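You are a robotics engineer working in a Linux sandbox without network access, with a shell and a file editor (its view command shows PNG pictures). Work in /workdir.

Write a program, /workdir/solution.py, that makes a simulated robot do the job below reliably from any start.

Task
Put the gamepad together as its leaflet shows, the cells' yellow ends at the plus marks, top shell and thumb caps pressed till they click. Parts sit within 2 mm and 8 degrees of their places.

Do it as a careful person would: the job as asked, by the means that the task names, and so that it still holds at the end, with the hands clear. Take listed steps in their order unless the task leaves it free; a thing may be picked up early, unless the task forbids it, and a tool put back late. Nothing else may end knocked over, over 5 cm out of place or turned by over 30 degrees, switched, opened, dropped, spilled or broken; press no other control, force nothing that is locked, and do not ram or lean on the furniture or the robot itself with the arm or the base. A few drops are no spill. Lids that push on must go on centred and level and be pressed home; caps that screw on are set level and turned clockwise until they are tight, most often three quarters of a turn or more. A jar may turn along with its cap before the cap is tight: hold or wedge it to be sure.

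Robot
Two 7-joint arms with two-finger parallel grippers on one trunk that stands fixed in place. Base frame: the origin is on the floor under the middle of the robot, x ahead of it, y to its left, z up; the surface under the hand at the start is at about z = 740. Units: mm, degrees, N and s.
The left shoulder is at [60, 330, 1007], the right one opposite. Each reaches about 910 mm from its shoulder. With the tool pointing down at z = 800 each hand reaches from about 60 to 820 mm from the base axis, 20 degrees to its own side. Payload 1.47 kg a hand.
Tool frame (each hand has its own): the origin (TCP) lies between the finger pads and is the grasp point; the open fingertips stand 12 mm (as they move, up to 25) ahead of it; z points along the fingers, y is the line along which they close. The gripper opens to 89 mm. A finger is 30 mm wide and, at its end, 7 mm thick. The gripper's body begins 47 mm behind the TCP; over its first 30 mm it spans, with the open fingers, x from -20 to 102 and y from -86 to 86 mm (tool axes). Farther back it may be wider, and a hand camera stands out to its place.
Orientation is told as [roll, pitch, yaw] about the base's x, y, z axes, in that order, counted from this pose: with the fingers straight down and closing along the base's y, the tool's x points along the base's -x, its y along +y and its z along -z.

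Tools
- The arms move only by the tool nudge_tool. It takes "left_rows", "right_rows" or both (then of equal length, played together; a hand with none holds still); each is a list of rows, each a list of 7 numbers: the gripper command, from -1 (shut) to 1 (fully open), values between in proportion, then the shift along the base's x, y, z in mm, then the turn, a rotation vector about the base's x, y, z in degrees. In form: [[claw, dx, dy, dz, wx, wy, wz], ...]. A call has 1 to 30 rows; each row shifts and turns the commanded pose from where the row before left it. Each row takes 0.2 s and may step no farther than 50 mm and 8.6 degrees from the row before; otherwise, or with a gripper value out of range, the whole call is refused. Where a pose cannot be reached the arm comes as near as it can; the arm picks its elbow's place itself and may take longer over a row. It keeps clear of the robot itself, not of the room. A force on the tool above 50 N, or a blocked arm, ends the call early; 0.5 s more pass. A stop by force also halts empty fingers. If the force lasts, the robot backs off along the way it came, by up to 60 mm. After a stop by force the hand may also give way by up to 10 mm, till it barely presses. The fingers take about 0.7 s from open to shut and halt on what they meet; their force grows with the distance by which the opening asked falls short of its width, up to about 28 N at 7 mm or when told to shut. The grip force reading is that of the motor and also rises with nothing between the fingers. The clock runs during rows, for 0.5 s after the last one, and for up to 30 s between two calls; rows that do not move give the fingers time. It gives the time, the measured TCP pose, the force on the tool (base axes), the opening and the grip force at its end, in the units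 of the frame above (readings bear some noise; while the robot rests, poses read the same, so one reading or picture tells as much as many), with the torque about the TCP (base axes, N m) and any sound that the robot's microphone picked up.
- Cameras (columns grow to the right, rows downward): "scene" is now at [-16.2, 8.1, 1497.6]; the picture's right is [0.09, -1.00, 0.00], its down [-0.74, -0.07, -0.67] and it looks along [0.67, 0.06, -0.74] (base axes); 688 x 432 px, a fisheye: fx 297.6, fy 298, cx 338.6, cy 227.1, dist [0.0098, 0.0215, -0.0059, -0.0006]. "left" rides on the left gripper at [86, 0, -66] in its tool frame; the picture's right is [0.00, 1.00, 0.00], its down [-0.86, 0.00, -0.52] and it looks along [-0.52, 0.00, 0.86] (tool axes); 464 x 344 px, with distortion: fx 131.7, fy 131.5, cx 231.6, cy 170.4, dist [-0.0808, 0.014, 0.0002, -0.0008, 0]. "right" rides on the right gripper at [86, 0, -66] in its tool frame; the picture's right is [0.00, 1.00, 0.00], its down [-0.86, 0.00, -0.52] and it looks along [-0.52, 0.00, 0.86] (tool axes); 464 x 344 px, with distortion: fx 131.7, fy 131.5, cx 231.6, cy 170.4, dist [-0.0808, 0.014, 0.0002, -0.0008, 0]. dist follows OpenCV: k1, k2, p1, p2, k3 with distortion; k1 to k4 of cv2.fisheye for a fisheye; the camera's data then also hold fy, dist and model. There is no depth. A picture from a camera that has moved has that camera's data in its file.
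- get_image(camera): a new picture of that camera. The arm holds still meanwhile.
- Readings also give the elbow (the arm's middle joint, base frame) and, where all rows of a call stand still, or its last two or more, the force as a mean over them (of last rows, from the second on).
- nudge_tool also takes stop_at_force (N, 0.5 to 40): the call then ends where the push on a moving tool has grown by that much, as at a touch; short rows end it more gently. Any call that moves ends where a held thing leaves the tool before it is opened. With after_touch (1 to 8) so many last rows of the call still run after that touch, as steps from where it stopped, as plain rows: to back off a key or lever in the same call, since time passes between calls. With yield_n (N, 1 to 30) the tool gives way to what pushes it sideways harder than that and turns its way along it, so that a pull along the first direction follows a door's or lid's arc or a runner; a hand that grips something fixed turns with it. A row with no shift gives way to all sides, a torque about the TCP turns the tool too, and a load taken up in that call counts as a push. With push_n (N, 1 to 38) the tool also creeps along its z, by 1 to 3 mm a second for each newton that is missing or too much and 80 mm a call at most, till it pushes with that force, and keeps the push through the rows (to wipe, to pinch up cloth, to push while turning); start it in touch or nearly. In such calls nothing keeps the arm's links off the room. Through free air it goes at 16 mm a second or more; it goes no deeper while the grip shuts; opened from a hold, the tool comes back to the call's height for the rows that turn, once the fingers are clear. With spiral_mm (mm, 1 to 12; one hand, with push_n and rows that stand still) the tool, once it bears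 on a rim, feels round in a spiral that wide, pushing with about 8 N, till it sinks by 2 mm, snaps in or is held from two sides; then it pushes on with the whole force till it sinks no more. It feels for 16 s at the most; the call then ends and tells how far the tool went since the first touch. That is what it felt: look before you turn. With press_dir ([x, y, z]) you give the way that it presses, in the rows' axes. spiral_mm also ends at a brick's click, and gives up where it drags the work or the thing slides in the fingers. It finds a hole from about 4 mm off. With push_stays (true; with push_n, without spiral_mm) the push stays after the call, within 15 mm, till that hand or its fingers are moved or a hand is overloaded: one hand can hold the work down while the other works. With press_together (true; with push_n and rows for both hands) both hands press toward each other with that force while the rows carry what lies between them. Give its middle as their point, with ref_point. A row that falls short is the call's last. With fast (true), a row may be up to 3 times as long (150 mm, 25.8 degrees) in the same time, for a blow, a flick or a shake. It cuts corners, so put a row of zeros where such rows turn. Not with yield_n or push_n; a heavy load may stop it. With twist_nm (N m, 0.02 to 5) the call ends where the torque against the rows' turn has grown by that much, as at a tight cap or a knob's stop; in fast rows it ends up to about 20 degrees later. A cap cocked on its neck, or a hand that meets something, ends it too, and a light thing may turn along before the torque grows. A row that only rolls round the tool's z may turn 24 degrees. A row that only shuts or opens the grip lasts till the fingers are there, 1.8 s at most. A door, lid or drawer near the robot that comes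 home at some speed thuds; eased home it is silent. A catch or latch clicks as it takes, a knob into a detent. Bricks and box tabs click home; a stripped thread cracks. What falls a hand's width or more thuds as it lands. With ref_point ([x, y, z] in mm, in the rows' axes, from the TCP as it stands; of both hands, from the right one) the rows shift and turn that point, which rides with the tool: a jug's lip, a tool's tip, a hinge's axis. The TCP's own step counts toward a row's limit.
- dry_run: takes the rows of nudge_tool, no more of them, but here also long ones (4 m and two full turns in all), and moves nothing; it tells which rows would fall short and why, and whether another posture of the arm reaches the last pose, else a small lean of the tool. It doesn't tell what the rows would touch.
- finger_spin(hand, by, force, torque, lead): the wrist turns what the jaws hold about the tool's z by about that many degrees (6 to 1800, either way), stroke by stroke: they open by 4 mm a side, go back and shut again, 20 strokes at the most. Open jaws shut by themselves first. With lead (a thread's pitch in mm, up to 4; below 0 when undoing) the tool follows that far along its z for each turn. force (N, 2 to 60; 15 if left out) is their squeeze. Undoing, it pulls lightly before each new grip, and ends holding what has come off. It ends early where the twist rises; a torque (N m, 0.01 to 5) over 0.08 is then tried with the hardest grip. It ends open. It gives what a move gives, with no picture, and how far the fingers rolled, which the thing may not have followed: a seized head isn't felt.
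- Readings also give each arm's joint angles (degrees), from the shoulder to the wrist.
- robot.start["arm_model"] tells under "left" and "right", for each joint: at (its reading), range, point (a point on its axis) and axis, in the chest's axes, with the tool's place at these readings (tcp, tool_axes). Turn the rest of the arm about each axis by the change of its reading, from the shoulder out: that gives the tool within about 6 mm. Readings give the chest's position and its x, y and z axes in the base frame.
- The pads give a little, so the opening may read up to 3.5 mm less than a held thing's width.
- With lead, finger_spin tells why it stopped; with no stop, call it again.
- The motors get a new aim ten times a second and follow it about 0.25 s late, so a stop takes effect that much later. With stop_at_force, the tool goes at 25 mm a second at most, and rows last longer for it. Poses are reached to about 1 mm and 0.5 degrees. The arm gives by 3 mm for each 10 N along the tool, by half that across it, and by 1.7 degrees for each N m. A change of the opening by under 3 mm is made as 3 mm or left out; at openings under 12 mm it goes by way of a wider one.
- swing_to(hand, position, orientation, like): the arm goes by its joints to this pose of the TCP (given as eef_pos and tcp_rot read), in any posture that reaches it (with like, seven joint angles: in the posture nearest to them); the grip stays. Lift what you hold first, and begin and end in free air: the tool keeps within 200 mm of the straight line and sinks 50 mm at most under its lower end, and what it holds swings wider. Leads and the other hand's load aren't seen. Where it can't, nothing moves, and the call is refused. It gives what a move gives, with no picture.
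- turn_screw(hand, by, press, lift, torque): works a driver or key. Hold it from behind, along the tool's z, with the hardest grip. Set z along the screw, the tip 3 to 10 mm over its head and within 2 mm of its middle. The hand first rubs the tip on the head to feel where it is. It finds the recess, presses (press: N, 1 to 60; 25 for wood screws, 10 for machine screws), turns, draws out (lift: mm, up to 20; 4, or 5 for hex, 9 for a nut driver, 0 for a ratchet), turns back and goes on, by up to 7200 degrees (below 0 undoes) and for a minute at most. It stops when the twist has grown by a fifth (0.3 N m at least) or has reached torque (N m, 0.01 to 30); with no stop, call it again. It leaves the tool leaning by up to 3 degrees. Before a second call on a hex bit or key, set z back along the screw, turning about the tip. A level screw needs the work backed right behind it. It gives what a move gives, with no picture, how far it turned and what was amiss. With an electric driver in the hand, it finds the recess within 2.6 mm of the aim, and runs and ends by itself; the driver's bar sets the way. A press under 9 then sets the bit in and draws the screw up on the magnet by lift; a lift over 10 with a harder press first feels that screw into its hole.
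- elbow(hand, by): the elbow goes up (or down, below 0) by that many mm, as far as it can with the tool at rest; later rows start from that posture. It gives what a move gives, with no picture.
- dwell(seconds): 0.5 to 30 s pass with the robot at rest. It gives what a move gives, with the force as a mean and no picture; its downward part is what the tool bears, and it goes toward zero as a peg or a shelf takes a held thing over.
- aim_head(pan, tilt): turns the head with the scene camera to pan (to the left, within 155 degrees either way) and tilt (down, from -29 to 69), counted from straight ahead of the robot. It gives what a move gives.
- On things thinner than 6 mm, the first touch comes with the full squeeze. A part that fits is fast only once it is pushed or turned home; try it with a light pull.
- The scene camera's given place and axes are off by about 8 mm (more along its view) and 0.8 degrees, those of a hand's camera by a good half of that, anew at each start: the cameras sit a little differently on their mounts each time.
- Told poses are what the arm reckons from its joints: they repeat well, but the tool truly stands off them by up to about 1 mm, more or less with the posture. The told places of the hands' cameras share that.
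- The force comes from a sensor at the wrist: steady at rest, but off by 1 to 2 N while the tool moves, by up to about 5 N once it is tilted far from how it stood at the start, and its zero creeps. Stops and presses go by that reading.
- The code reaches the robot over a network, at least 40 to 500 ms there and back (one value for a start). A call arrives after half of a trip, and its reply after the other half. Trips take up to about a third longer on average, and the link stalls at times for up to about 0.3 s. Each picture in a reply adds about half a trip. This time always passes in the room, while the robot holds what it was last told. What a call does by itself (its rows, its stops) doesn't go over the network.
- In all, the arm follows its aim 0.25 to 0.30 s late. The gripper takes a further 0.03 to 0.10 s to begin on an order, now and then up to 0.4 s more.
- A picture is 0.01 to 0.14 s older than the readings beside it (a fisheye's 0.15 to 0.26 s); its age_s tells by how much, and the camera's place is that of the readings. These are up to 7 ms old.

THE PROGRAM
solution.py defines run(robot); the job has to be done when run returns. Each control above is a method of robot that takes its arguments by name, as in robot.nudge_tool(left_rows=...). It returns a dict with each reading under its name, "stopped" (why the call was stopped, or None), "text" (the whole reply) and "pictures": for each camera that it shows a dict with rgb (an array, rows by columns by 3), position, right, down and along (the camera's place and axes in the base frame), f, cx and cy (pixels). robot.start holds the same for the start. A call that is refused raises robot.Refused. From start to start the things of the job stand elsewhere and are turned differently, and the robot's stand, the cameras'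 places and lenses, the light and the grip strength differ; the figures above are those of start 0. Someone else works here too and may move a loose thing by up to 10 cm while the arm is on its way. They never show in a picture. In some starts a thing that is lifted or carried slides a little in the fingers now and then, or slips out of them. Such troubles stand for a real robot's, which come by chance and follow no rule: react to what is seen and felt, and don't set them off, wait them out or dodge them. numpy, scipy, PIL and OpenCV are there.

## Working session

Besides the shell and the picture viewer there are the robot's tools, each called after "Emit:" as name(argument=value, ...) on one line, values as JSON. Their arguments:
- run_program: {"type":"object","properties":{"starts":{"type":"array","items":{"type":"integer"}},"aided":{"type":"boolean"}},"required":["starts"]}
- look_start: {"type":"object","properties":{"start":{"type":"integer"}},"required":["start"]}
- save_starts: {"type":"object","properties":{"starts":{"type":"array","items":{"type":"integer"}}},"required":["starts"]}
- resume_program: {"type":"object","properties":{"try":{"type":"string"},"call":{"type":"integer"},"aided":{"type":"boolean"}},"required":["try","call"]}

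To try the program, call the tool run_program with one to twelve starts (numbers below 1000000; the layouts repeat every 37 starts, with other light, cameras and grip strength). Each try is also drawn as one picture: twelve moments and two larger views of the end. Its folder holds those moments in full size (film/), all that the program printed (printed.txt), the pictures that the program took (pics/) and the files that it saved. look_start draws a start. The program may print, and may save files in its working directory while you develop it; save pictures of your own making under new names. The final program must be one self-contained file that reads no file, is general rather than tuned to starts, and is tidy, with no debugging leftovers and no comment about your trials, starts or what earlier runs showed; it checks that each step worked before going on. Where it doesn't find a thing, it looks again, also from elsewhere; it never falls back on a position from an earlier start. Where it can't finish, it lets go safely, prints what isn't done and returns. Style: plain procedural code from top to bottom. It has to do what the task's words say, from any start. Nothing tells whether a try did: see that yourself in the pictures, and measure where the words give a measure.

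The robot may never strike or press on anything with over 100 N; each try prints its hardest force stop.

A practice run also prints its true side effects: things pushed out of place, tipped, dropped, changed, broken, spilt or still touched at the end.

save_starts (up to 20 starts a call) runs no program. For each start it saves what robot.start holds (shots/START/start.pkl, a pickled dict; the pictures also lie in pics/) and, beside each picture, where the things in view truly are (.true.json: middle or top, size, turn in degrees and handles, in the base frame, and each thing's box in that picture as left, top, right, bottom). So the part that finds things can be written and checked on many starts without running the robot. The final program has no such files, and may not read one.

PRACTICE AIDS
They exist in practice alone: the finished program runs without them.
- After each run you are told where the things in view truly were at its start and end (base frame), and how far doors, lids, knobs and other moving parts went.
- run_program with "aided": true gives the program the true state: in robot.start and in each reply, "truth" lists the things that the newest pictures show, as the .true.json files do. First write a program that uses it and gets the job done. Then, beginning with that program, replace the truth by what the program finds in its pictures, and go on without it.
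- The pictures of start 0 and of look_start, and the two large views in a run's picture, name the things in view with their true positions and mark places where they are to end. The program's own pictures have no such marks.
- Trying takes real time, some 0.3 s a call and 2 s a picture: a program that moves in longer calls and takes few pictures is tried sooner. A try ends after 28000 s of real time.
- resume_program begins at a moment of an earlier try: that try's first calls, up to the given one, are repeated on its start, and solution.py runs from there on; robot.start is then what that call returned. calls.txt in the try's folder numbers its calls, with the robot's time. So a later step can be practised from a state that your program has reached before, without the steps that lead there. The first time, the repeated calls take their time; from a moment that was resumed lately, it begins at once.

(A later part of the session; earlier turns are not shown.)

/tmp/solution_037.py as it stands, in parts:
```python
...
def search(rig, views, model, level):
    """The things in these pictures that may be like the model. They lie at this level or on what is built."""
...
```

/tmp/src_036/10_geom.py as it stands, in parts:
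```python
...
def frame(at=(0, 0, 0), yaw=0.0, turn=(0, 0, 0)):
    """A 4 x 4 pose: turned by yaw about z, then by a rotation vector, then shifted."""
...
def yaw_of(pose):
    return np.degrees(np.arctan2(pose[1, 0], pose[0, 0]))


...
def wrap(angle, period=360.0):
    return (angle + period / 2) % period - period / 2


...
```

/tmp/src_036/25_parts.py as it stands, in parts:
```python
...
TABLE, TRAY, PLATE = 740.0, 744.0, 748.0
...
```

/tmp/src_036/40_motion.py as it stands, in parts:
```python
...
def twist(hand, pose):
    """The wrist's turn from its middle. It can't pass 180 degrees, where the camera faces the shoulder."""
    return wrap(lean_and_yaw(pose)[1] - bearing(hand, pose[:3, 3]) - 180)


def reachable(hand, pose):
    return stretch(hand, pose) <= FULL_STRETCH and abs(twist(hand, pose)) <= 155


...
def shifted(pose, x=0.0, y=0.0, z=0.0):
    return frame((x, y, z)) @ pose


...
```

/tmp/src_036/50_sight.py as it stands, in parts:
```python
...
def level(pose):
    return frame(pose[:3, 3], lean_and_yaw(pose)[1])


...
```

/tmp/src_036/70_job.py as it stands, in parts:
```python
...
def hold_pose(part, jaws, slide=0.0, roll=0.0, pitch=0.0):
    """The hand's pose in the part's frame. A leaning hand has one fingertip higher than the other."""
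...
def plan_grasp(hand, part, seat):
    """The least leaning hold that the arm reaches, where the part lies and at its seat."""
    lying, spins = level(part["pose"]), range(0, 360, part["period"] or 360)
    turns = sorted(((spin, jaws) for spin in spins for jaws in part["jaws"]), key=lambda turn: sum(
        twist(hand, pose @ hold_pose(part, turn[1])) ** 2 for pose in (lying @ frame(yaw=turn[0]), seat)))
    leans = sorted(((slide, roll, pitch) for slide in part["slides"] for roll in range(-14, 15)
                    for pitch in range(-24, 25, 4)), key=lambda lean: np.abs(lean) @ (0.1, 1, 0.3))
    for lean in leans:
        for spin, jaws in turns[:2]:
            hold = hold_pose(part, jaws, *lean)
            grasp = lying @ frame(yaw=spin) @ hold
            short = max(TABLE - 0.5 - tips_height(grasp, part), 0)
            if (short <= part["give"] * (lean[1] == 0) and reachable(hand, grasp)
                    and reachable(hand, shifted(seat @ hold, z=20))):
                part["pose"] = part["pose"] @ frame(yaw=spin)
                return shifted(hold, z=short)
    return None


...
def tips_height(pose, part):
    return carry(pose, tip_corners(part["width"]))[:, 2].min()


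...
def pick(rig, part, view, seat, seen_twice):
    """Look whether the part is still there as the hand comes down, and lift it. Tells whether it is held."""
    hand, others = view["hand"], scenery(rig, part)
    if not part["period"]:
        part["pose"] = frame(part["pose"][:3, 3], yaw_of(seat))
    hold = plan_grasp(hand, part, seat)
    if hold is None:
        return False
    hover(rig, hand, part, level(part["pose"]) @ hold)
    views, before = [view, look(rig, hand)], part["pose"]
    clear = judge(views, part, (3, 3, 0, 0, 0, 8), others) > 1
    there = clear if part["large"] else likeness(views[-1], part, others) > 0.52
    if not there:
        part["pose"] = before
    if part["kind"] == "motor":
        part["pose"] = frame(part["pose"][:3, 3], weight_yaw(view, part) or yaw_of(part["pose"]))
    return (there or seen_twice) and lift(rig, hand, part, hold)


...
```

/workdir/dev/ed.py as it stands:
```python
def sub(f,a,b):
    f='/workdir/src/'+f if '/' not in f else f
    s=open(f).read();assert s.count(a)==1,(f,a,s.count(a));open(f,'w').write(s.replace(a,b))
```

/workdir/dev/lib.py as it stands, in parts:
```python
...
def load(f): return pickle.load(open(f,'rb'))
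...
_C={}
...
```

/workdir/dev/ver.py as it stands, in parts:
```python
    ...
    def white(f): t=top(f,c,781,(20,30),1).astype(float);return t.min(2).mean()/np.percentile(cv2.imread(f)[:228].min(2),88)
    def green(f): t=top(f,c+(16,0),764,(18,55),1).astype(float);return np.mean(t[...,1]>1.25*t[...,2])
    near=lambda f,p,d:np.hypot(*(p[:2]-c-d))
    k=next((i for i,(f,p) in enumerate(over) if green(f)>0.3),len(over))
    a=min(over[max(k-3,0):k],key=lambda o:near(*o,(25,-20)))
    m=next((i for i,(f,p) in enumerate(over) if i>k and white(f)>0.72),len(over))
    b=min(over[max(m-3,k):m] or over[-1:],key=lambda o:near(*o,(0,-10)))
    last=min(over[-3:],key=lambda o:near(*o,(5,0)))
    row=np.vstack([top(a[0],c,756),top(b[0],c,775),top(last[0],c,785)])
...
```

View /tmp/ver0.png

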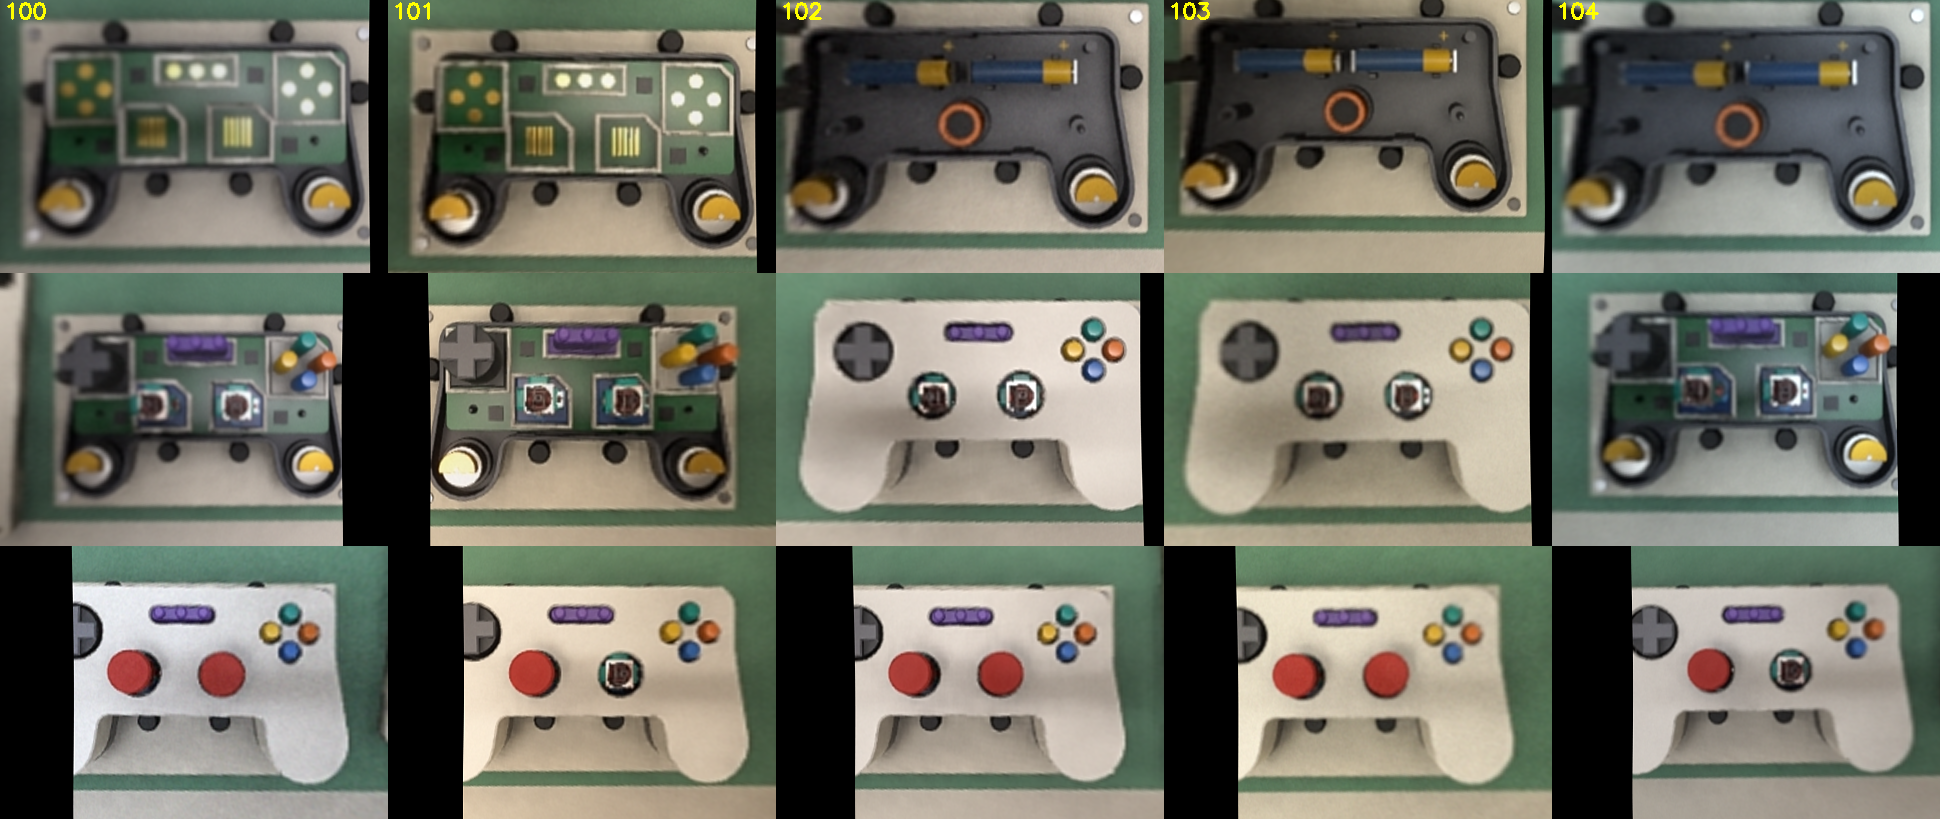

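```bash
cd /workdir; cat > /tmp/e4.py <<'E'
exec(open('dev/ed.py').read())
sub('70_job.py','''    lying, spins = level(part["pose"]), range(0, 360, part["period"] or 360)
    turns = sorted(((spin, jaws) for spin in spins for jaws in part["jaws"]), key=lambda turn: sum(
        twist(hand, pose @ hold_pose(part, turn[1])) ** 2 for pose in (lying @ frame(yaw=turn[0]), seat)))
''','''    lying = level(part["pose"])
    turns = sorted(part["jaws"], key=lambda jaws: sum(twist(hand, pose @ hold_pose(part, jaws)) ** 2
                                                      for pose in (lying, seat)))
''')
sub('70_job.py','''    for lean in leans:
        for spin, jaws in turns[:2]:
            hold = hold_pose(part, jaws, *lean)
            grasp = lying @ frame(yaw=spin) @ hold
            short = max(TABLE - 0.5 - tips_height(grasp, part), 0)
            if (short <= part["give"] * (lean[1] == 0) and reachable(hand, grasp)
                    and reachable(hand, shifted(seat @ hold, z=20))):
                part["pose"] = part["pose"] @ frame(yaw=spin)
                return shifted(hold, z=short)
    return None
''','''    for lean, jaws in product(leans, turns[:2]):
        hold = hold_pose(part, jaws, *lean)
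        short = max(TABLE - 0.5 - tips_height(lying @ hold, part), 0)
        if (short <= part["give"] * (lean[1] == 0) and reachable(hand, lying @ hold)
                and reachable(hand, shifted(seat @ hold, z=20))):
            return shifted(hold, z=short)
    return None
''')
sub('70_job.py','''    if not part["period"]:
        part["pose"] = frame(part["pose"][:3, 3], yaw_of(seat))
    hold = plan_grasp''','''    turned = wrap(yaw_of(part["pose"]) - yaw_of(seat), part["period"]) if part["period"] else 0
    part["pose"] = frame(part["pose"][:3, 3], yaw_of(seat) + turned)
    hold = plan_grasp''')
s=open('dev/ver.py').read()
s=s.replace("green(f)>0.3","green(f)>0.12").replace("last=min(over[-3:],key=lambda o:near(*o,(5,0)))","last=over[-1]").replace("white(f)>0.72","white(f)>0.6")
open('dev/ver.py','w').write(s)
E
python3 /tmp/e4.py; python3 build.py hooks; python3 dev/ver.py 037 /tmp/ver.png; python3 - <<'E'
import cv2,numpy as np
a=np.vstack([cv2.imread(f'/tmp/ver{i}.png')[[*range(0,273),*range(546,819)]] for i in (0,1)]);cv2.imwrite('/tmp/ver_all.png',cv2.resize(a,None,fx=.75,fy=.75,interpolation=cv2.INTER_AREA))
E
```

```text
(no output)
```

View /tmp/ver_all.png

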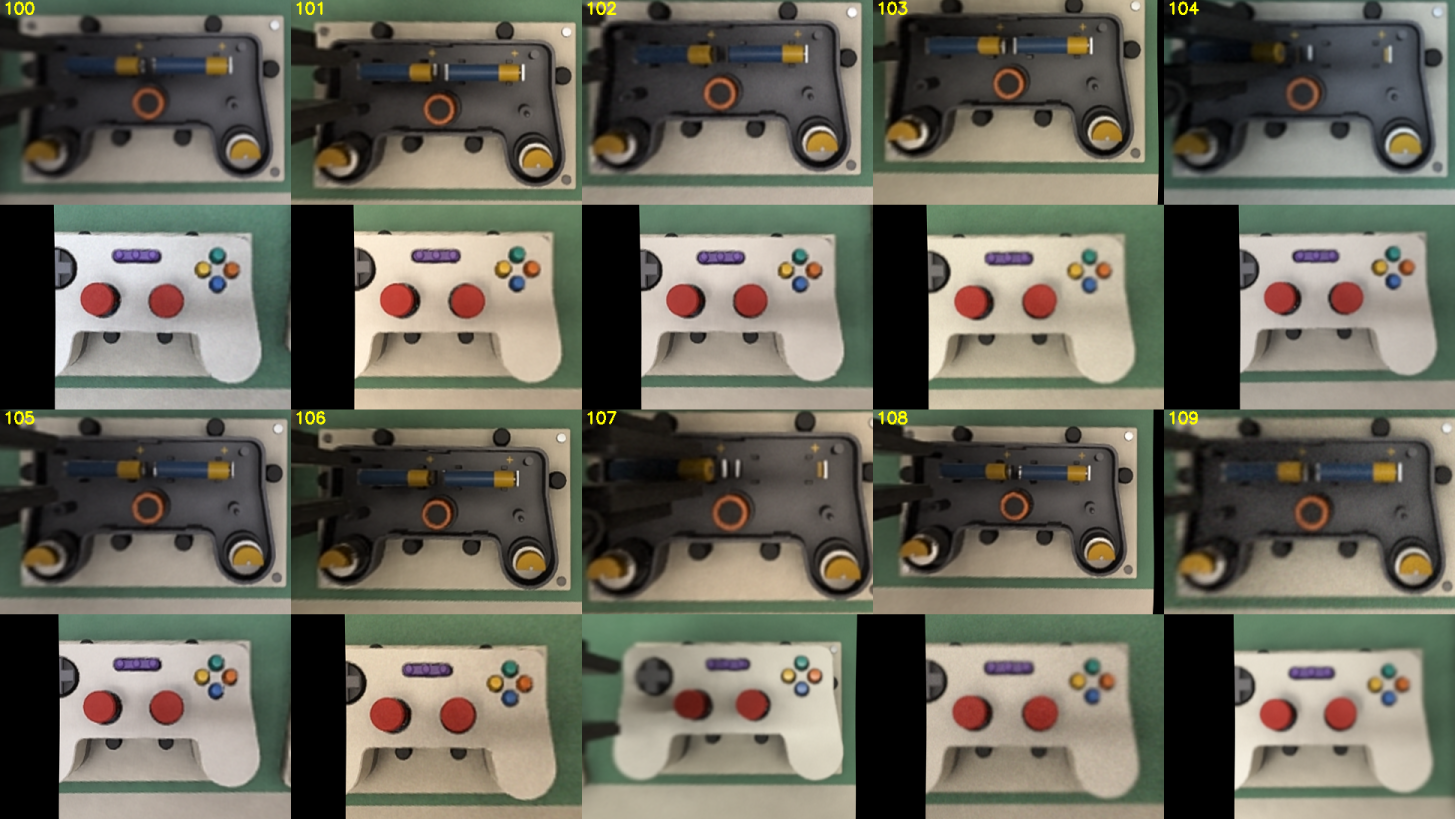

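Emit:
run_program(starts=[110,111,112,113,114,115,116,117,118,119,120,121], aided=true)

```text
start 110: the program ran to its end; ended at 710 s after 348 calls; force stops 0; side effects: none; picture: runs/038_start110/film.png
truly, at the start (base frame, mm): rumble motor middle [637.0, 226.0, 754.0], turned -111.0 degrees; battery cell middle [564.0, 226.0, 749.0], turned -111.0 degrees; rumble motor middle [619.0, 177.0, 754.0], turned -111.0 degrees; battery cell middle [527.0, 240.0, 749.0], turned -111.0 degrees; speaker middle [596.0, 214.0, 749.0], turned -111.0 degrees; gamepad board middle [727.0, 244.0, 755.0], turned -83.0 degrees; plug-in stick module middle [683.0, -141.0, 756.0], turned -94.0 degrees; plug-in stick module middle [680.0, -194.0, 756.0], turned -94.0 degrees; direction pad middle [561.0, -132.0, 754.0], turned -94.0 degrees; button pad middle [558.0, -186.0, 755.0], turned -94.0 degrees; menu key strip middle [619.0, -163.0, 754.0], turned -94.0 degrees; top shell middle [721.0, 13.0, 751.0], turned -61.0 degrees; red thumb cap middle [747.0, -146.0, 751.0], turned -94.0 degrees; red thumb cap middle [743.0, -198.0, 751.0], turned -94.0 degrees; inner parts tray middle [576.0, 222.0, 744.0], turned -111.0 degrees; green plug middle [541.0, -275.0, 746.0], turned -180.0 degrees
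truly, at the end (base frame, mm): gamepad board middle [596.0, 29.0, 766.0], turned -90.0 degrees; plug-in stick module middle [585.0, 48.0, 776.0], turned -90.0 degrees; plug-in stick module middle [586.0, 11.0, 776.0], turned -90.0 degrees; direction pad middle [604.0, 79.0, 775.0], turned -90.0 degrees; button pad middle [605.0, -19.0, 775.0], turned -90.0 degrees; menu key strip middle [613.0, 30.0, 774.0], turned -89.0 degrees; top shell middle [581.0, 30.0, 771.0], turned -90.0 degrees; red thumb cap middle [585.0, 49.0, 788.0], turned -93.0 degrees; red thumb cap middle [586.0, 12.0, 788.0], turned -96.0 degrees; green plug middle [541.0, -275.0, 746.0], turned -180.0 degrees; yellow plug middle [584.0, -275.0, 746.0], turned -180.0 degrees; inner parts tray middle [576.0, 222.0, 744.0], turned -111.0 degrees; red plug middle [627.0, -275.0, 746.0], turned -180.0 degrees; blue plug middle [670.0, -275.0, 746.0], turned -180.0 degrees; keys tray middle [653.0, -166.0, 744.0], turned -94.0 degrees; board rest middle [727.0, 244.0, 746.0], turned -83.0 degrees
The gamepad is together.

start 111: the program ran to its end; ended at 1220 s after 469 calls; force stops 0; side effects: none; picture: runs/038_start111/film.png
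truly, at the start (base frame, mm): rumble motor middle [622.0, 146.0, 754.0], turned -88.0 degrees; battery cell middle [555.0, 117.0, 749.0], turned -88.0 degrees; rumble motor middle [624.0, 94.0, 754.0], turned -88.0 degrees; battery cell middle [515.0, 115.0, 749.0], turned -88.0 degrees; speaker middle [589.0, 118.0, 749.0], turned -88.0 degrees; gamepad board middle [720.0, 118.0, 755.0], turned -95.0 degrees; plug-in stick module middle [627.0, -235.0, 756.0], turned -93.0 degrees; plug-in stick module middle [625.0, -289.0, 756.0], turned -93.0 degrees; direction pad middle [506.0, -229.0, 754.0], turned -93.0 degrees; button pad middle [503.0, -283.0, 755.0], turned -93.0 degrees; menu key strip middle [564.0, -259.0, 754.0], turned -93.0 degrees; top shell middle [689.0, -76.0, 751.0], turned -110.0 degrees; red thumb cap middle [691.0, -240.0, 751.0], turned -93.0 degrees; red thumb cap middle [689.0, -291.0, 751.0], turned -93.0 degrees; inner parts tray middle [567.0, 118.0, 744.0], turned -88.0 degrees; lower shell middle [530.0, -70.0, 758.0], turned -90.0 degrees
truly, at the end (base frame, mm): rumble motor middle [505.0, -12.0, 761.0], turned -93.0 degrees; gamepad board middle [547.0, -70.0, 766.0], turned -90.0 degrees; top shell middle [531.0, -70.0, 771.0], turned -90.0 degrees; green plug middle [491.0, -375.0, 746.0], turned -180.0 degrees; yellow plug middle [534.0, -375.0, 746.0], turned -180.0 degrees; red plug middle [577.0, -375.0, 746.0], turned -180.0 degrees; keys tray middle [598.0, -261.0, 744.0], turned -93.0 degrees; blue plug middle [620.0, -375.0, 746.0], turned -180.0 degrees; inner parts tray middle [567.0, 118.0, 744.0], turned -88.0 degrees; lower shell middle [531.0, -70.0, 758.0], turned -90.0 degrees; stick jig middle [738.0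, -482.0, 785.0], turned -90.0 degrees; board rest middle [719.0, 118.0, 746.0], turned -95.0 degrees
The gamepad is together.

start 112: the program ran to its end; ended at 663 s after 362 calls; force stops 0; side effects: none; picture: runs/038_start112/film.png
truly, at the start (base frame, mm): rumble motor middle [642.0, 125.0, 754.0], turned -89.0 degrees; battery cell middle [574.0, 97.0, 749.0], turned -89.0 degrees; rumble motor middle [643.0, 73.0, 754.0], turned -89.0 degrees; battery cell middle [534.0, 96.0, 749.0], turned -89.0 degrees; speaker middle [608.0, 98.0, 749.0], turned -89.0 degrees; gamepad board middle [755.0, 121.0, 755.0], turned -78.0 degrees; plug-in stick module middle [699.0, -221.0, 756.0], turned -89.0 degrees; plug-in stick module middle [700.0, -275.0, 756.0], turned -89.0 degrees; direction pad middle [577.0, -224.0, 754.0], turned -89.0 degrees; button pad middle [578.0, -278.0, 755.0], turned -89.0 degrees; menu key strip middle [637.0, -249.0, 754.0], turned -89.0 degrees; top shell middle [735.0, -66.0, 751.0], turned -109.0 degrees; red thumb cap middle [763.0, -220.0, 751.0], turned -89.0 degrees; red thumb cap middle [764.0, -272.0, 751.0], turned -89.0 degrees; inner parts tray middle [586.0, 97.0, 744.0], turned -89.0 degrees; lower shell middle [580.0, -70.0, 758.0], turned -90.0 degrees
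truly, at the end (base frame, mm): rumble motor middle [554.0, -12.0, 761.0], turned -89.0 degrees; rumble motor middle [555.0, -127.0, 761.0], turned -91.0 degrees; gamepad board middle [597.0, -69.0, 766.0], turned -90.0 degrees; top shell middle [581.0, -69.0, 771.0], turned -90.0 degrees; green plug middle [541.0, -375.0, 746.0], turned -180.0 degrees; yellow plug middle [584.0, -375.0, 746.0], turned -180.0 degrees; red plug middle [627.0, -375.0, 746.0], turned -180.0 degrees; blue plug middle [670.0, -375.0, 746.0], turned -180.0 degrees; keys tray middle [672.0, -249.0, 744.0], turned -89.0 degrees; inner parts tray middle [586.0, 97.0, 744.0], turned -89.0 degrees; lower shell middle [581.0, -69.0, 758.0], turned -90.0 degrees; stick jig middle [788.0, -482.0, 785.0], turned -90.0 degrees; board rest middle [754.0, 121.0, 746.0], turned -78.0 degrees
The gamepad is together.

start 113: the program ran to its end; ended at 799 s after 409 calls; force stops 0; side effects: none; picture: runs/038_start113/film.png
truly, at the start (base frame, mm): rumble motor middle [618.0, 226.0, 754.0], turned -78.0 degrees; battery cell middle [556.0, 187.0, 749.0], turned -78.0 degrees; rumble motor middle [628.0, 176.0, 754.0], turned -78.0 degrees; battery cell middle [517.0, 178.0, 749.0], turned -78.0 degrees; speaker middle [590.0, 194.0, 749.0], turned -78.0 degrees; gamepad board middle [712.0, 176.0, 755.0], turned -90.0 degrees; plug-in stick module middle [645.0, -174.0, 756.0], turned -85.0 degrees; plug-in stick module middle [649.0, -228.0, 756.0], turned -85.0 degrees; direction pad middle [523.0, -184.0, 754.0], turned -85.0 degrees; button pad middle [527.0, -238.0, 755.0], turned -85.0 degrees; menu key strip middle [585.0, -206.0, 754.0], turned -85.0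 degrees; top shell middle [673.0, -9.0, 751.0], turned -102.0 degrees; red thumb cap middle [709.0, -170.0, 751.0], turned -85.0 degrees; red thumb cap middle [713.0, -222.0, 751.0], turned -85.0 degrees; inner parts tray middle [568.0, 189.0, 744.0], turned -78.0 degrees; lower shell middle [530.0, -20.0, 758.0], turned -90.0 degrees
truly, at the end (base frame, mm): rumble motor middle [505.0, 38.0, 761.0], turned -92.0 degrees; gamepad board middle [547.0, -19.0, 766.0], turned -90.0 degrees; top shell middle [531.0, -19.0, 771.0], turned -90.0 degrees; green plug middle [491.0, -325.0, 746.0], turned -180.0 degrees; yellow plug middle [534.0, -325.0, 746.0], turned -180.0 degrees; red plug middle [577.0, -325.0, 746.0], turned -180.0 degrees; blue plug middle [620.0, -325.0, 746.0], turned -180.0 degrees; inner parts tray middle [568.0, 189.0, 744.0], turned -78.0 degrees; keys tray middle [619.0, -203.0, 744.0], turned -85.0 degrees; stick jig middle [738.0, -432.0, 785.0], turned -90.0 degrees; board rest middle [711.0, 177.0, 746.0], turned -90.0 degrees; lower shell middle [531.0, -19.0, 758.0], turned -90.0 degrees; drift logger middle [738.0, -598.0, 773.0], turned -90.0 degrees
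The gamepad is together.

start 114: the program ran to its end; ended at 751 s after 378 calls; force stops 0; side effects: none; picture: runs/038_start114/film.png
truly, at the start (base frame, mm): rumble motor middle [663.0, 197.0, 754.0], turned -81.0 degrees; battery cell middle [600.0, 162.0, 749.0], turned -81.0 degrees; rumble motor middle [671.0, 146.0, 754.0], turned -81.0 degrees; battery cell middle [560.0, 156.0, 749.0], turned -81.0 degrees; speaker middle [634.0, 167.0, 749.0], turned -81.0 degrees; gamepad board middle [779.0, 187.0, 755.0], turned -98.0 degrees; plug-in stick module middle [667.0, -179.0, 756.0], turned -98.0 degrees; plug-in stick module middle [660.0, -233.0, 756.0], turned -98.0 degrees; direction pad middle [546.0, -163.0, 754.0], turned -98.0 degrees; button pad middle [539.0, -216.0, 755.0], turned -98.0 degrees; menu key strip middle [602.0, -198.0, 754.0], turned -98.0 degrees; top shell middle [709.0, -21.0, 751.0], turned -86.0 degrees; red thumb cap middle [730.0, -189.0, 751.0], turned -98.0 degrees; red thumb cap middle [723.0, -241.0, 751.0], turned -98.0 degrees; inner parts tray middle [612.0, 163.0, 744.0], turned -81.0 degrees; lower shell middle [580.0, -20.0, 758.0], turned -90.0 degrees
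truly, at the end (base frame, mm): rumble motor middle [554.0, 38.0, 761.0], turned -88.0 degrees; rumble motor middle [555.0, -77.0, 761.0], turned -92.0 degrees; gamepad board middle [597.0, -19.0, 766.0], turned -90.0 degrees; top shell middle [581.0, -19.0, 771.0], turned -90.0 degrees; green plug middle [541.0, -325.0, 746.0], turned -180.0 degrees; yellow plug middle [584.0, -325.0, 746.0], turned -180.0 degrees; red plug middle [627.0, -325.0, 746.0], turned -180.0 degrees; blue plug middle [670.0, -325.0, 746.0], turned -180.0 degrees; keys tray middle [636.0, -202.0, 744.0], turned -98.0 degrees; inner parts tray middle [612.0, 163.0, 744.0], turned -81.0 degrees; lower shell middle [581.0, -19.0, 758.0], turned -90.0 degrees; stick jig middle [788.0, -432.0, 785.0], turned -90.0 degrees; board rest middle [778.0, 188.0, 746.0], turned -98.0 degrees
The gamepad is together.

start 115: the program ran to its end; ended at 718 s after 360 calls; force stops 0; side effects: none; picture: runs/038_start115/film.png
truly, at the start (base frame, mm): rumble motor middle [717.0, 201.0, 754.0], turned -89.0 degrees; battery cell middle [649.0, 175.0, 749.0], turned -89.0 degrees; rumble motor middle [718.0, 149.0, 754.0], turned -89.0 degrees; battery cell middle [609.0, 174.0, 749.0], turned -89.0 degrees; speaker middle [684.0, 175.0, 749.0], turned -89.0 degrees; gamepad board middle [808.0, 189.0, 755.0], turned -80.0 degrees; plug-in stick module middle [706.0, -165.0, 756.0], turned -88.0 degrees; plug-in stick module middle [707.0, -219.0, 756.0], turned -88.0 degrees; direction pad middle [584.0, -169.0, 754.0], turned -88.0 degrees; button pad middle [586.0, -223.0, 755.0], turned -88.0 degrees; menu key strip middle [645.0, -194.0, 754.0], turned -88.0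 degrees; top shell middle [768.0, -18.0, 751.0], turned -87.0 degrees; red thumb cap middle [770.0, -165.0, 751.0], turned -88.0 degrees; red thumb cap middle [771.0, -217.0, 751.0], turned -88.0 degrees; green plug middle [591.0, -325.0, 746.0], turned -180.0 degrees; yellow plug middle [634.0, -325.0, 746.0], turned -180.0 degrees
truly, at the end (base frame, mm): rumble motor middle [604.0, 39.0, 761.0], turned -90.0 degrees; rumble motor middle [605.0, -76.0, 761.0], turned -94.0 degrees; gamepad board middle [647.0, -19.0, 766.0], turned -90.0 degrees; top shell middle [631.0, -19.0, 771.0], turned -90.0 degrees; green plug middle [591.0, -325.0, 746.0], turned -180.0 degrees; yellow plug middle [634.0, -325.0, 746.0], turned -180.0 degrees; red plug middle [677.0, -325.0, 746.0], turned -180.0 degrees; inner parts tray middle [662.0, 175.0, 744.0], turned -89.0 degrees; blue plug middle [720.0, -325.0, 746.0], turned -180.0 degrees; keys tray middle [679.0, -193.0, 744.0], turned -88.0 degrees; lower shell middle [631.0, -19.0, 758.0], turned -90.0 degrees; board rest middle [807.0, 189.0, 746.0], turned -80.0 degrees; stick jig middle [838.0, -432.0, 785.0], turned -90.0 degrees
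The gamepad is together.

start 116: the program ran to its end; ended at 712 s after 354 calls; force stops 0; side effects: none; picture: runs/038_start116/film.png
truly, at the start (base frame, mm): rumble motor middle [675.0, 70.0, 754.0], turned -115.0 degrees; battery cell middle [602.0, 75.0, 749.0], turned -115.0 degrees; rumble motor middle [652.0, 23.0, 754.0], turned -115.0 degrees; battery cell middle [566.0, 92.0, 749.0], turned -115.0 degrees; gamepad board middle [765.0, 62.0, 755.0], turned -90.0 degrees; plug-in stick module middle [701.0, -282.0, 756.0], turned -86.0 degrees; plug-in stick module middle [705.0, -336.0, 756.0], turned -86.0 degrees; direction pad middle [579.0, -291.0, 754.0], turned -86.0 degrees; button pad middle [583.0, -345.0, 755.0], turned -86.0 degrees; menu key strip middle [641.0, -314.0, 754.0], turned -86.0 degrees; top shell middle [719.0, -140.0, 751.0], turned 76.0 degrees; inner parts tray middle [613.0, 70.0, 744.0], turned -115.0 degrees; lower shell middle [580.0, -120.0, 758.0], turned -90.0 degrees; green plug middle [541.0, -425.0, 746.0], turned -180.0 degrees; yellow plug middle [584.0, -425.0, 746.0], turned -180.0 degrees
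truly, at the end (base frame, mm): rumble motor middle [554.0, -62.0, 761.0], turned -88.0 degrees; rumble motor middle [555.0, -178.0, 761.0], turned -89.0 degrees; gamepad board middle [597.0, -120.0, 766.0], turned -90.0 degrees; button pad middle [605.0, -169.0, 775.0], turned -90.0 degrees; top shell middle [581.0, -120.0, 771.0], turned -90.0 degrees; green plug middle [541.0, -425.0, 746.0], turned -180.0 degrees; yellow plug middle [584.0, -425.0, 746.0], turned -180.0 degrees; red plug middle [627.0, -425.0, 746.0], turned -180.0 degrees; keys tray middle [675.0, -311.0, 744.0], turned -86.0 degrees; blue plug middle [670.0, -425.0, 746.0], turned -180.0 degrees; lower shell middle [581.0, -120.0, 758.0], turned -90.0 degrees; inner parts tray middle [613.0, 70.0, 744.0], turned -115.0 degrees; stick jig middle [788.0, -532.0, 785.0], turned -90.0 degrees
The gamepad is together.

start 117: the program ran to its end; ended at 703 s after 376 calls; force stops 0; side effects: none; picture: runs/038_start117/film.png
truly, at the start (base frame, mm): rumble motor middle [692.0, 139.0, 754.0], turned -90.0 degrees; battery cell middle [623.0, 113.0, 749.0], turned -90.0 degrees; rumble motor middle [691.0, 87.0, 754.0], turned -90.0 degrees; battery cell middle [583.0, 114.0, 749.0], turned -90.0 degrees; speaker middle [657.0, 113.0, 749.0], turned -90.0 degrees; gamepad board middle [785.0, 138.0, 755.0], turned -91.0 degrees; plug-in stick module middle [674.0, -232.0, 756.0], turned -91.0 degrees; plug-in stick module middle [673.0, -286.0, 756.0], turned -91.0 degrees; direction pad middle [552.0, -231.0, 754.0], turned -91.0 degrees; button pad middle [551.0, -285.0, 755.0], turned -91.0 degrees; menu key strip middle [612.0, -258.0, 754.0], turned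 -91.0 degrees; top shell middle [736.0, -95.0, 751.0], turned 31.0 degrees; red thumb cap middle [738.0, -234.0, 751.0], turned -91.0 degrees; red thumb cap middle [737.0, -285.0, 751.0], turned -91.0 degrees; green plug middle [541.0, -375.0, 746.0], turned -180.0 degrees; yellow plug middle [584.0, -375.0, 746.0], turned -180.0 degrees
truly, at the end (base frame, mm): rumble motor middle [554.0, -126.0, 761.0], turned -85.0 degrees; rumble motor middle [555.0, -12.0, 761.0], turned -89.0 degrees; gamepad board middle [597.0, -69.0, 766.0], turned -90.0 degrees; top shell middle [581.0, -69.0, 771.0], turned -89.0 degrees; green plug middle [541.0, -375.0, 746.0], turned -180.0 degrees; yellow plug middle [584.0, -375.0, 746.0], turned -180.0 degrees; red plug middle [627.0, -375.0, 746.0], turned -180.0 degrees; keys tray middle [646.0, -259.0, 744.0], turned -91.0 degrees; blue plug middle [670.0, -375.0, 746.0], turned -180.0 degrees; inner parts tray middle [635.0, 113.0, 744.0], turned -90.0 degrees; lower shell middle [581.0, -69.0, 758.0], turned -90.0 degrees; stick jig middle [788.0, -482.0, 785.0], turned -90.0 degrees; board rest middle [784.0, 139.0, 746.0], turned -91.0 degrees
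The gamepad is together.

start 118: the program ran to its end; ended at 799 s after 418 calls; force stops 0; side effects: none; picture: runs/038_start118/film.png
truly, at the start (base frame, mm): rumble motor middle [720.0, 169.0, 754.0], turned -92.0 degrees; battery cell middle [651.0, 145.0, 749.0], turned -92.0 degrees; rumble motor middle [719.0, 117.0, 754.0], turned -92.0 degrees; battery cell middle [611.0, 146.0, 749.0], turned -92.0 degrees; speaker middle [685.0, 144.0, 749.0], turned -92.0 degrees; gamepad board middle [811.0, 105.0, 755.0], turned -81.0 degrees; plug-in stick module middle [710.0, -241.0, 756.0], turned -95.0 degrees; direction pad middle [588.0, -229.0, 754.0], turned -95.0 degrees; button pad middle [583.0, -283.0, 755.0], turned -95.0 degrees; menu key strip middle [645.0, -262.0, 754.0], turned -95.0 degrees; top shell middle [787.0, -66.0, 751.0], turned -100.0 degrees; red thumb cap middle [773.0, -247.0, 751.0], turned -95.0 degrees; red thumb cap middle [769.0, -299.0, 751.0], turned -95.0 degrees
truly, at the end (base frame, mm): rumble motor middle [605.0, -127.0, 761.0], turned -96.0 degrees; rumble motor middle [605.0, -12.0, 761.0], turned -89.0 degrees; gamepad board middle [647.0, -69.0, 766.0], turned -90.0 degrees; top shell middle [631.0, -69.0, 771.0], turned -90.0 degrees; green plug middle [591.0, -375.0, 746.0], turned -180.0 degrees; yellow plug middle [634.0, -375.0, 746.0], turned -180.0 degrees; red plug middle [677.0, -375.0, 746.0], turned -180.0 degrees; keys tray middle [679.0, -265.0, 744.0], turned -95.0 degrees; blue plug middle [720.0, -375.0, 746.0], turned -180.0 degrees; inner parts tray middle [663.0, 145.0, 744.0], turned -92.0 degrees; lower shell middle [631.0, -69.0, 758.0], turned -90.0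 degrees
The gamepad is together.

start 119: the program ran to its end; ended at 948 s after 420 calls; force stops 0; side effects: none; picture: runs/038_start119/film.png
truly, at the start (base frame, mm): rumble motor middle [609.0, 167.0, 754.0], turned -72.0 degrees; battery cell middle [552.0, 121.0, 749.0], turned -72.0 degrees; rumble motor middle [625.0, 118.0, 754.0], turned -72.0 degrees; battery cell middle [514.0, 109.0, 749.0], turned -72.0 degrees; speaker middle [584.0, 132.0, 749.0], turned -72.0 degrees; gamepad board middle [714.0, 109.0, 755.0], turned -87.0 degrees; plug-in stick module middle [623.0, -223.0, 756.0], turned -84.0 degrees; plug-in stick module middle [629.0, -277.0, 756.0], turned -84.0 degrees; direction pad middle [502.0, -237.0, 754.0], turned -84.0 degrees; button pad middle [508.0, -290.0, 755.0], turned -84.0 degrees; menu key strip middle [564.0, -257.0, 754.0], turned -84.0 degrees; top shell middle [676.0, -66.0, 751.0], turned -86.0 degrees; red thumb cap middle [687.0, -217.0, 751.0], turned -84.0 degrees; red thumb cap middle [692.0, -269.0, 751.0], turned -84.0 degrees; green plug middle [491.0, -375.0, 746.0], turned -180.0 degrees; yellow plug middle [534.0, -375.0, 746.0], turned -180.0 degrees
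truly, at the end (base frame, mm): rumble motor middle [504.0, -12.0, 761.0], turned -90.0 degrees; gamepad board middle [547.0, -69.0, 766.0], turned -90.0 degrees; top shell middle [531.0, -69.0, 771.0], turned -90.0 degrees; green plug middle [491.0, -375.0, 746.0], turned -180.0 degrees; yellow plug middle [534.0, -375.0, 746.0], turned -180.0 degrees; red plug middle [577.0, -375.0, 746.0], turned -180.0 degrees; keys tray middle [598.0, -253.0, 744.0], turned -84.0 degrees; blue plug middle [620.0, -375.0, 746.0], turned -180.0 degrees; inner parts tray middle [563.0, 125.0, 744.0], turned -72.0 degrees; lower shell middle [531.0, -69.0, 758.0], turned -90.0 degrees; stick jig middle [738.0, -482.0, 785.0], turned -90.0 degrees; board rest middle [713.0, 109.0, 746.0], turned -87.0 degrees
The gamepad is together.

start 120: the program ran to its end; ended at 727 s after 358 calls; force stops 0; side effects: none; picture: runs/038_start120/film.png
truly, at the start (base frame, mm): rumble motor middle [665.0, 227.0, 754.0], turned -74.0 degrees; battery cell middle [607.0, 184.0, 749.0], turned -74.0 degrees; rumble motor middle [679.0, 177.0, 754.0], turned -74.0 degrees; battery cell middle [568.0, 173.0, 749.0], turned -74.0 degrees; speaker middle [639.0, 193.0, 749.0], turned -74.0 degrees; gamepad board middle [766.0, 145.0, 755.0], turned -90.0 degrees; plug-in stick module middle [686.0, -167.0, 756.0], turned -89.0 degrees; plug-in stick module middle [687.0, -221.0, 756.0], turned -89.0 degrees; direction pad middle [564.0, -169.0, 754.0], turned -89.0 degrees; button pad middle [565.0, -223.0, 755.0], turned -89.0 degrees; menu key strip middle [624.0, -195.0, 754.0], turned -89.0 degrees; top shell middle [755.0, -30.0, 751.0], turned -90.0 degrees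; red thumb cap middle [751.0, -219.0, 751.0], turned -89.0 degrees; inner parts tray middle [618.0, 187.0, 744.0], turned -74.0 degrees; lower shell middle [580.0, -20.0, 758.0], turned -90.0 degrees; green plug middle [541.0, -325.0, 746.0], turned -180.0 degrees
truly, at the end (base frame, mm): rumble motor middle [555.0, -77.0, 761.0], turned -90.0 degrees; rumble motor middle [554.0, 39.0, 761.0], turned -92.0 degrees; gamepad board middle [597.0, -19.0, 766.0], turned -90.0 degrees; top shell middle [581.0, -19.0, 771.0], turned -90.0 degrees; green plug middle [541.0, -325.0, 746.0], turned -180.0 degrees; yellow plug middle [584.0, -325.0, 746.0], turned -180.0 degrees; red plug middle [627.0, -325.0, 746.0], turned -180.0 degrees; blue plug middle [670.0, -325.0, 746.0], turned -180.0 degrees; inner parts tray middle [618.0, 187.0, 744.0], turned -74.0 degrees; keys tray middle [658.0, -194.0, 744.0], turned -89.0 degrees; lower shell middle [581.0, -19.0, 758.0], turned -90.0 degrees; stick jig middle [788.0, -432.0, 785.0], turned -90.0 degrees; board rest middle [765.0, 145.0, 746.0], turned -90.0 degrees
The gamepad is together.

start 121: the program ran to its end; ended at 778 s after 393 calls; force stops 0; side effects: none; picture: runs/038_start121/film.png
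truly, at the start (base frame, mm): rumble motor middle [617.0, 225.0, 754.0], turned -104.0 degrees; battery cell middle [545.0, 216.0, 749.0], turned -104.0 degrees; rumble motor middle [605.0, 174.0, 754.0], turned -104.0 degrees; battery cell middle [506.0, 226.0, 749.0], turned -104.0 degrees; speaker middle [578.0, 208.0, 749.0], turned -104.0 degrees; gamepad board middle [712.0, 260.0, 755.0], turned -101.0 degrees; plug-in stick module middle [650.0, -131.0, 756.0], turned -92.0 degrees; plug-in stick module middle [648.0, -185.0, 756.0], turned -92.0 degrees; direction pad middle [528.0, -126.0, 754.0], turned -92.0 degrees; button pad middle [526.0, -180.0, 755.0], turned -92.0 degrees; menu key strip middle [587.0, -155.0, 754.0], turned -92.0 degrees; top shell middle [673.0, 12.0, 751.0], turned 102.0 degrees; red thumb cap middle [712.0, -186.0, 751.0], turned -92.0 degrees; inner parts tray middle [557.0, 213.0, 744.0], turned -104.0 degrees; lower shell middle [530.0, 30.0, 758.0], turned -90.0 degrees; green plug middle [491.0, -275.0, 746.0], turned -180.0 degrees
truly, at the end (base frame, mm): gamepad board middle [547.0, 30.0, 766.0], turned -90.0 degrees; plug-in stick module middle [536.0, 50.0, 776.0], turned -90.0 degrees; plug-in stick module middle [536.0, 12.0, 776.0], turned -90.0 degrees; direction pad middle [555.0, 79.0, 775.0], turned -90.0 degrees; button pad middle [555.0, -19.0, 775.0], turned -90.0 degrees; menu key strip middle [563.0, 30.0, 774.0], turned -90.0 degrees; top shell middle [531.0, 30.0, 771.0], turned -90.0 degrees; red thumb cap middle [536.0, 13.0, 788.0], turned -92.0 degrees; red thumb cap middle [536.0, 51.0, 788.0], turned -93.0 degrees; green plug middle [491.0, -275.0, 746.0], turned -180.0 degrees; yellow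 plug middle [534.0, -275.0, 746.0], turned -180.0 degrees; red plug middle [577.0, -275.0, 746.0], turned -180.0 degrees; inner parts tray middle [557.0, 213.0, 744.0], turned -104.0 degrees; blue plug middle [620.0, -275.0, 746.0], turned -180.0 degrees; keys tray middle [621.0, -157.0, 744.0], turned -92.0 degrees; board rest middle [712.0, 260.0, 746.0], turned -101.0 degrees
The gamepad is together.
```

```bash
cd /workdir; rm -rf /tmp/src_038; cp -r src /tmp/src_038
cat > dev/so.py <<'E'
# only the steps that needed a recovery, and the motors' true yaw at the end
import subprocess,sys,re
out=subprocess.run(['python3','/workdir/dev/sm.py',*sys.argv[1:]],capture_output=True,text=True).stdout
for l in out.split('\n'):
    n=len(re.findall(r' t-?\d',l))
    if l.startswith('=='): print(l[:60])
    elif re.search('NOSEAT|NOLIFT|DROP|rejected|laid|STOP|THUD|FAILED',l) or n>(12 if 'cap' in l else 2) or l.count('yaw')>1 or len(re.findall(r' p-?\d',l))>2: print(l[:420])
E
python3 dev/so.py 038; cd dev; export OMP_NUM_THREADS=1; cat > my.py <<'E'
# motors' true yaw after their own step and at the last sight
from ev import *
for run in [r for a in sys.argv[1:] for r in sorted(glob.glob(f'/workdir/runs/{a}*'))]:
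    lib._C.clear();S={}
    steps=[(int(l.split(' call ')[1].split()[0]),l[5:].split(' call')[0]) for l in open(run+'/log.txt') if l.startswith('STEP')]
    for f in sorted(glob.glob(run+'/pic*.pkl')):
        n=int(f[-7:-4]);st=[s for c,s in steps if c<=n]
        for t in load(f)['truth'] or []:
            if t['name']=='rumble motor' and abs(t['centre'][2]-761)<1.5:
                k=round(t['centre'][1]/10);k=next((o for o in S if abs(o-k)<3),k);L=S.setdefault(k,[]);y=int(t['yaw']+90)
                if not L or L[-1][0]!=y: L.append((y,st[-1]))
    print(run[14:],' | '.join(' '.join(f'{y}({s})' for y,s in L) for L in S.values())[:200])
E
python3 my.py 038
```

```text
== 038_start110 The gamepad is together. [('658.2', '1012')]
== 038_start111 The gamepad is together. [('1164.3', '1896')
 right motor c89: s1.82 NOLIFT s0.87 s0.95 s0.72 s0.63 s0.73 s1.13 s0.93 s1.09 s0.85 s0.84 s1.63 s1.22 s0.87 s1.09 s1.13 s0.84 s1.68 NOTE fetch [574.5 23.3 778.8 | -41.1 -1.3 134.3] 15 39 NOTE laid 1 [568. -1. 741.] s0.69 s1.05 s0.8 s1.1 s0.9 s1.32 snone s0.82 s0.98 s0.67 snone s1.09 s0.92 s1.23 s0.89 s1.39 s1.2 s0.71 s0.88 s1.01 s0.8 s1.37 snone s0.71 s0.63 s0.76 s0.76 s0.82 s1.12 s0.77 s1.13 s1.58 s2.0 snone s0.86 
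== 038_start112 The gamepad is together. [('614.0', '1001')]
 left motor c70: t4.3 NOTE yaw -9.9 NOTE yaw 2.1 p-0.9
== 038_start113 The gamepad is together. [('743.8', '1210')]
 top shell c277: t1.8 p2.3 p2.1 p2.1 p2.4 p2.1 NOTE fetch [547.3 -20.3 781.8 | 0.0 0.0 -89.1] 59 59 NOTE rejected s1.55 s1.55 t1.0 p1.6 SNAP p0.4
== 038_start114 The gamepad is together. [('670.7', '1052')]
 speaker c51: t8.5 t8.3 t8.6 t8.4 t8.4 t8.5 t8.4 t5.7 p0.1
== 038_start115 The gamepad is together. [('658.7', '1073')]
 top shell c275: t4.4 t4.2 t3.0 p1.5 SNAP p0.2
== 038_start116 The gamepad is together. [('659.5', '1067')]
== 038_start117 The gamepad is together. [('648.2', '1074')]
 top shell c269: t9.1 t9.9 t9.2 t7.8 t9.2 t6.5 t6.7 t6.5 t8.1 t5.3 t2.8 p1.8 SNAP p0.6
== 038_start118 The gamepad is together. [('751.8', '1228')]
 left motor c70: t2.5 NOTE yaw -4.1 NOTE yaw -0.2 p-0.7
 top shell c277: t8.3 t7.7 t8.1 t7.6 t7.1 t7.5 t8.5 t7.4 t7.6 t7.2 t7.0 t7.9 t7.1 t7.8 t7.0 t7.3 t7.3 t8.1 NOSEAT s1.53 s1.53 t1.9 p1.6 SNAP p0.6
== 038_start119 The gamepad is together. [('894.6', '1449')]
 left motor c72: t3.0 NOTE yaw 6.6 NOTE yaw -1.0 p-0.7
== 038_start120 The gamepad is together. [('671.6', '1000')]
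 right motor c89: s1.75 t2.9 NOTE yaw -3.8 NOTE yaw 1.3 p-0.7
== 038_start121 The gamepad is together. [('719.8', '1135')]
 left motor c70: s1.89 NOLIFT s1.84 NOLIFT s2.0 s0.73 s0.71 s0.63 s0.62 s0.98 NOTE fetch [614.8 225.7 767.8 | 0.0 0.0 -165.7] 20 20 NOTE laid 0 [381. 30. 740.] s1.72 s0.96 s0.65 s0.81 s0.75 s1.53 t2.8 NOTE yaw 1.4 p-0.6
 top shell c303: t1.2 p1.9 p1.8 SNAP p0.7
038_start110 2(left motor) | 1(right motor) 2(top shell)
038_start111 0(left motor) 1(left stick) -3(top shell) | 3(right motor)
038_start112 -9(left motor) 1(left motor) | -2(right motor) -1(right cell)
038_start113 -1(left motor) -2(top shell) | -1(right motor)
038_start114 2(left motor) 3(left stick) 2(left cap) | -2(right motor) -1(top shell) -2(left cap)
038_start115 0(left motor) | -2(right motor) -3(top shell) -4(left cap)
038_start116 2(left motor) 1(right motor) 2(right cell) | 0(right motor) 1(right cell)
038_start117 1(left motor) | 2(right motor) 5(top shell)
038_start118 -5(left motor) -1(left motor) -2(top shell) 1(top shell) | -3(right motor) -6(top shell)
038_start119 7(left motor) 0(left motor) | -1(right motor)
038_start120 -2(left motor) | -3(right motor) 0(right motor)
038_start121 1(left motor) 0(top shell) | 0(right motor) 1(board) 0(button pad)
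```

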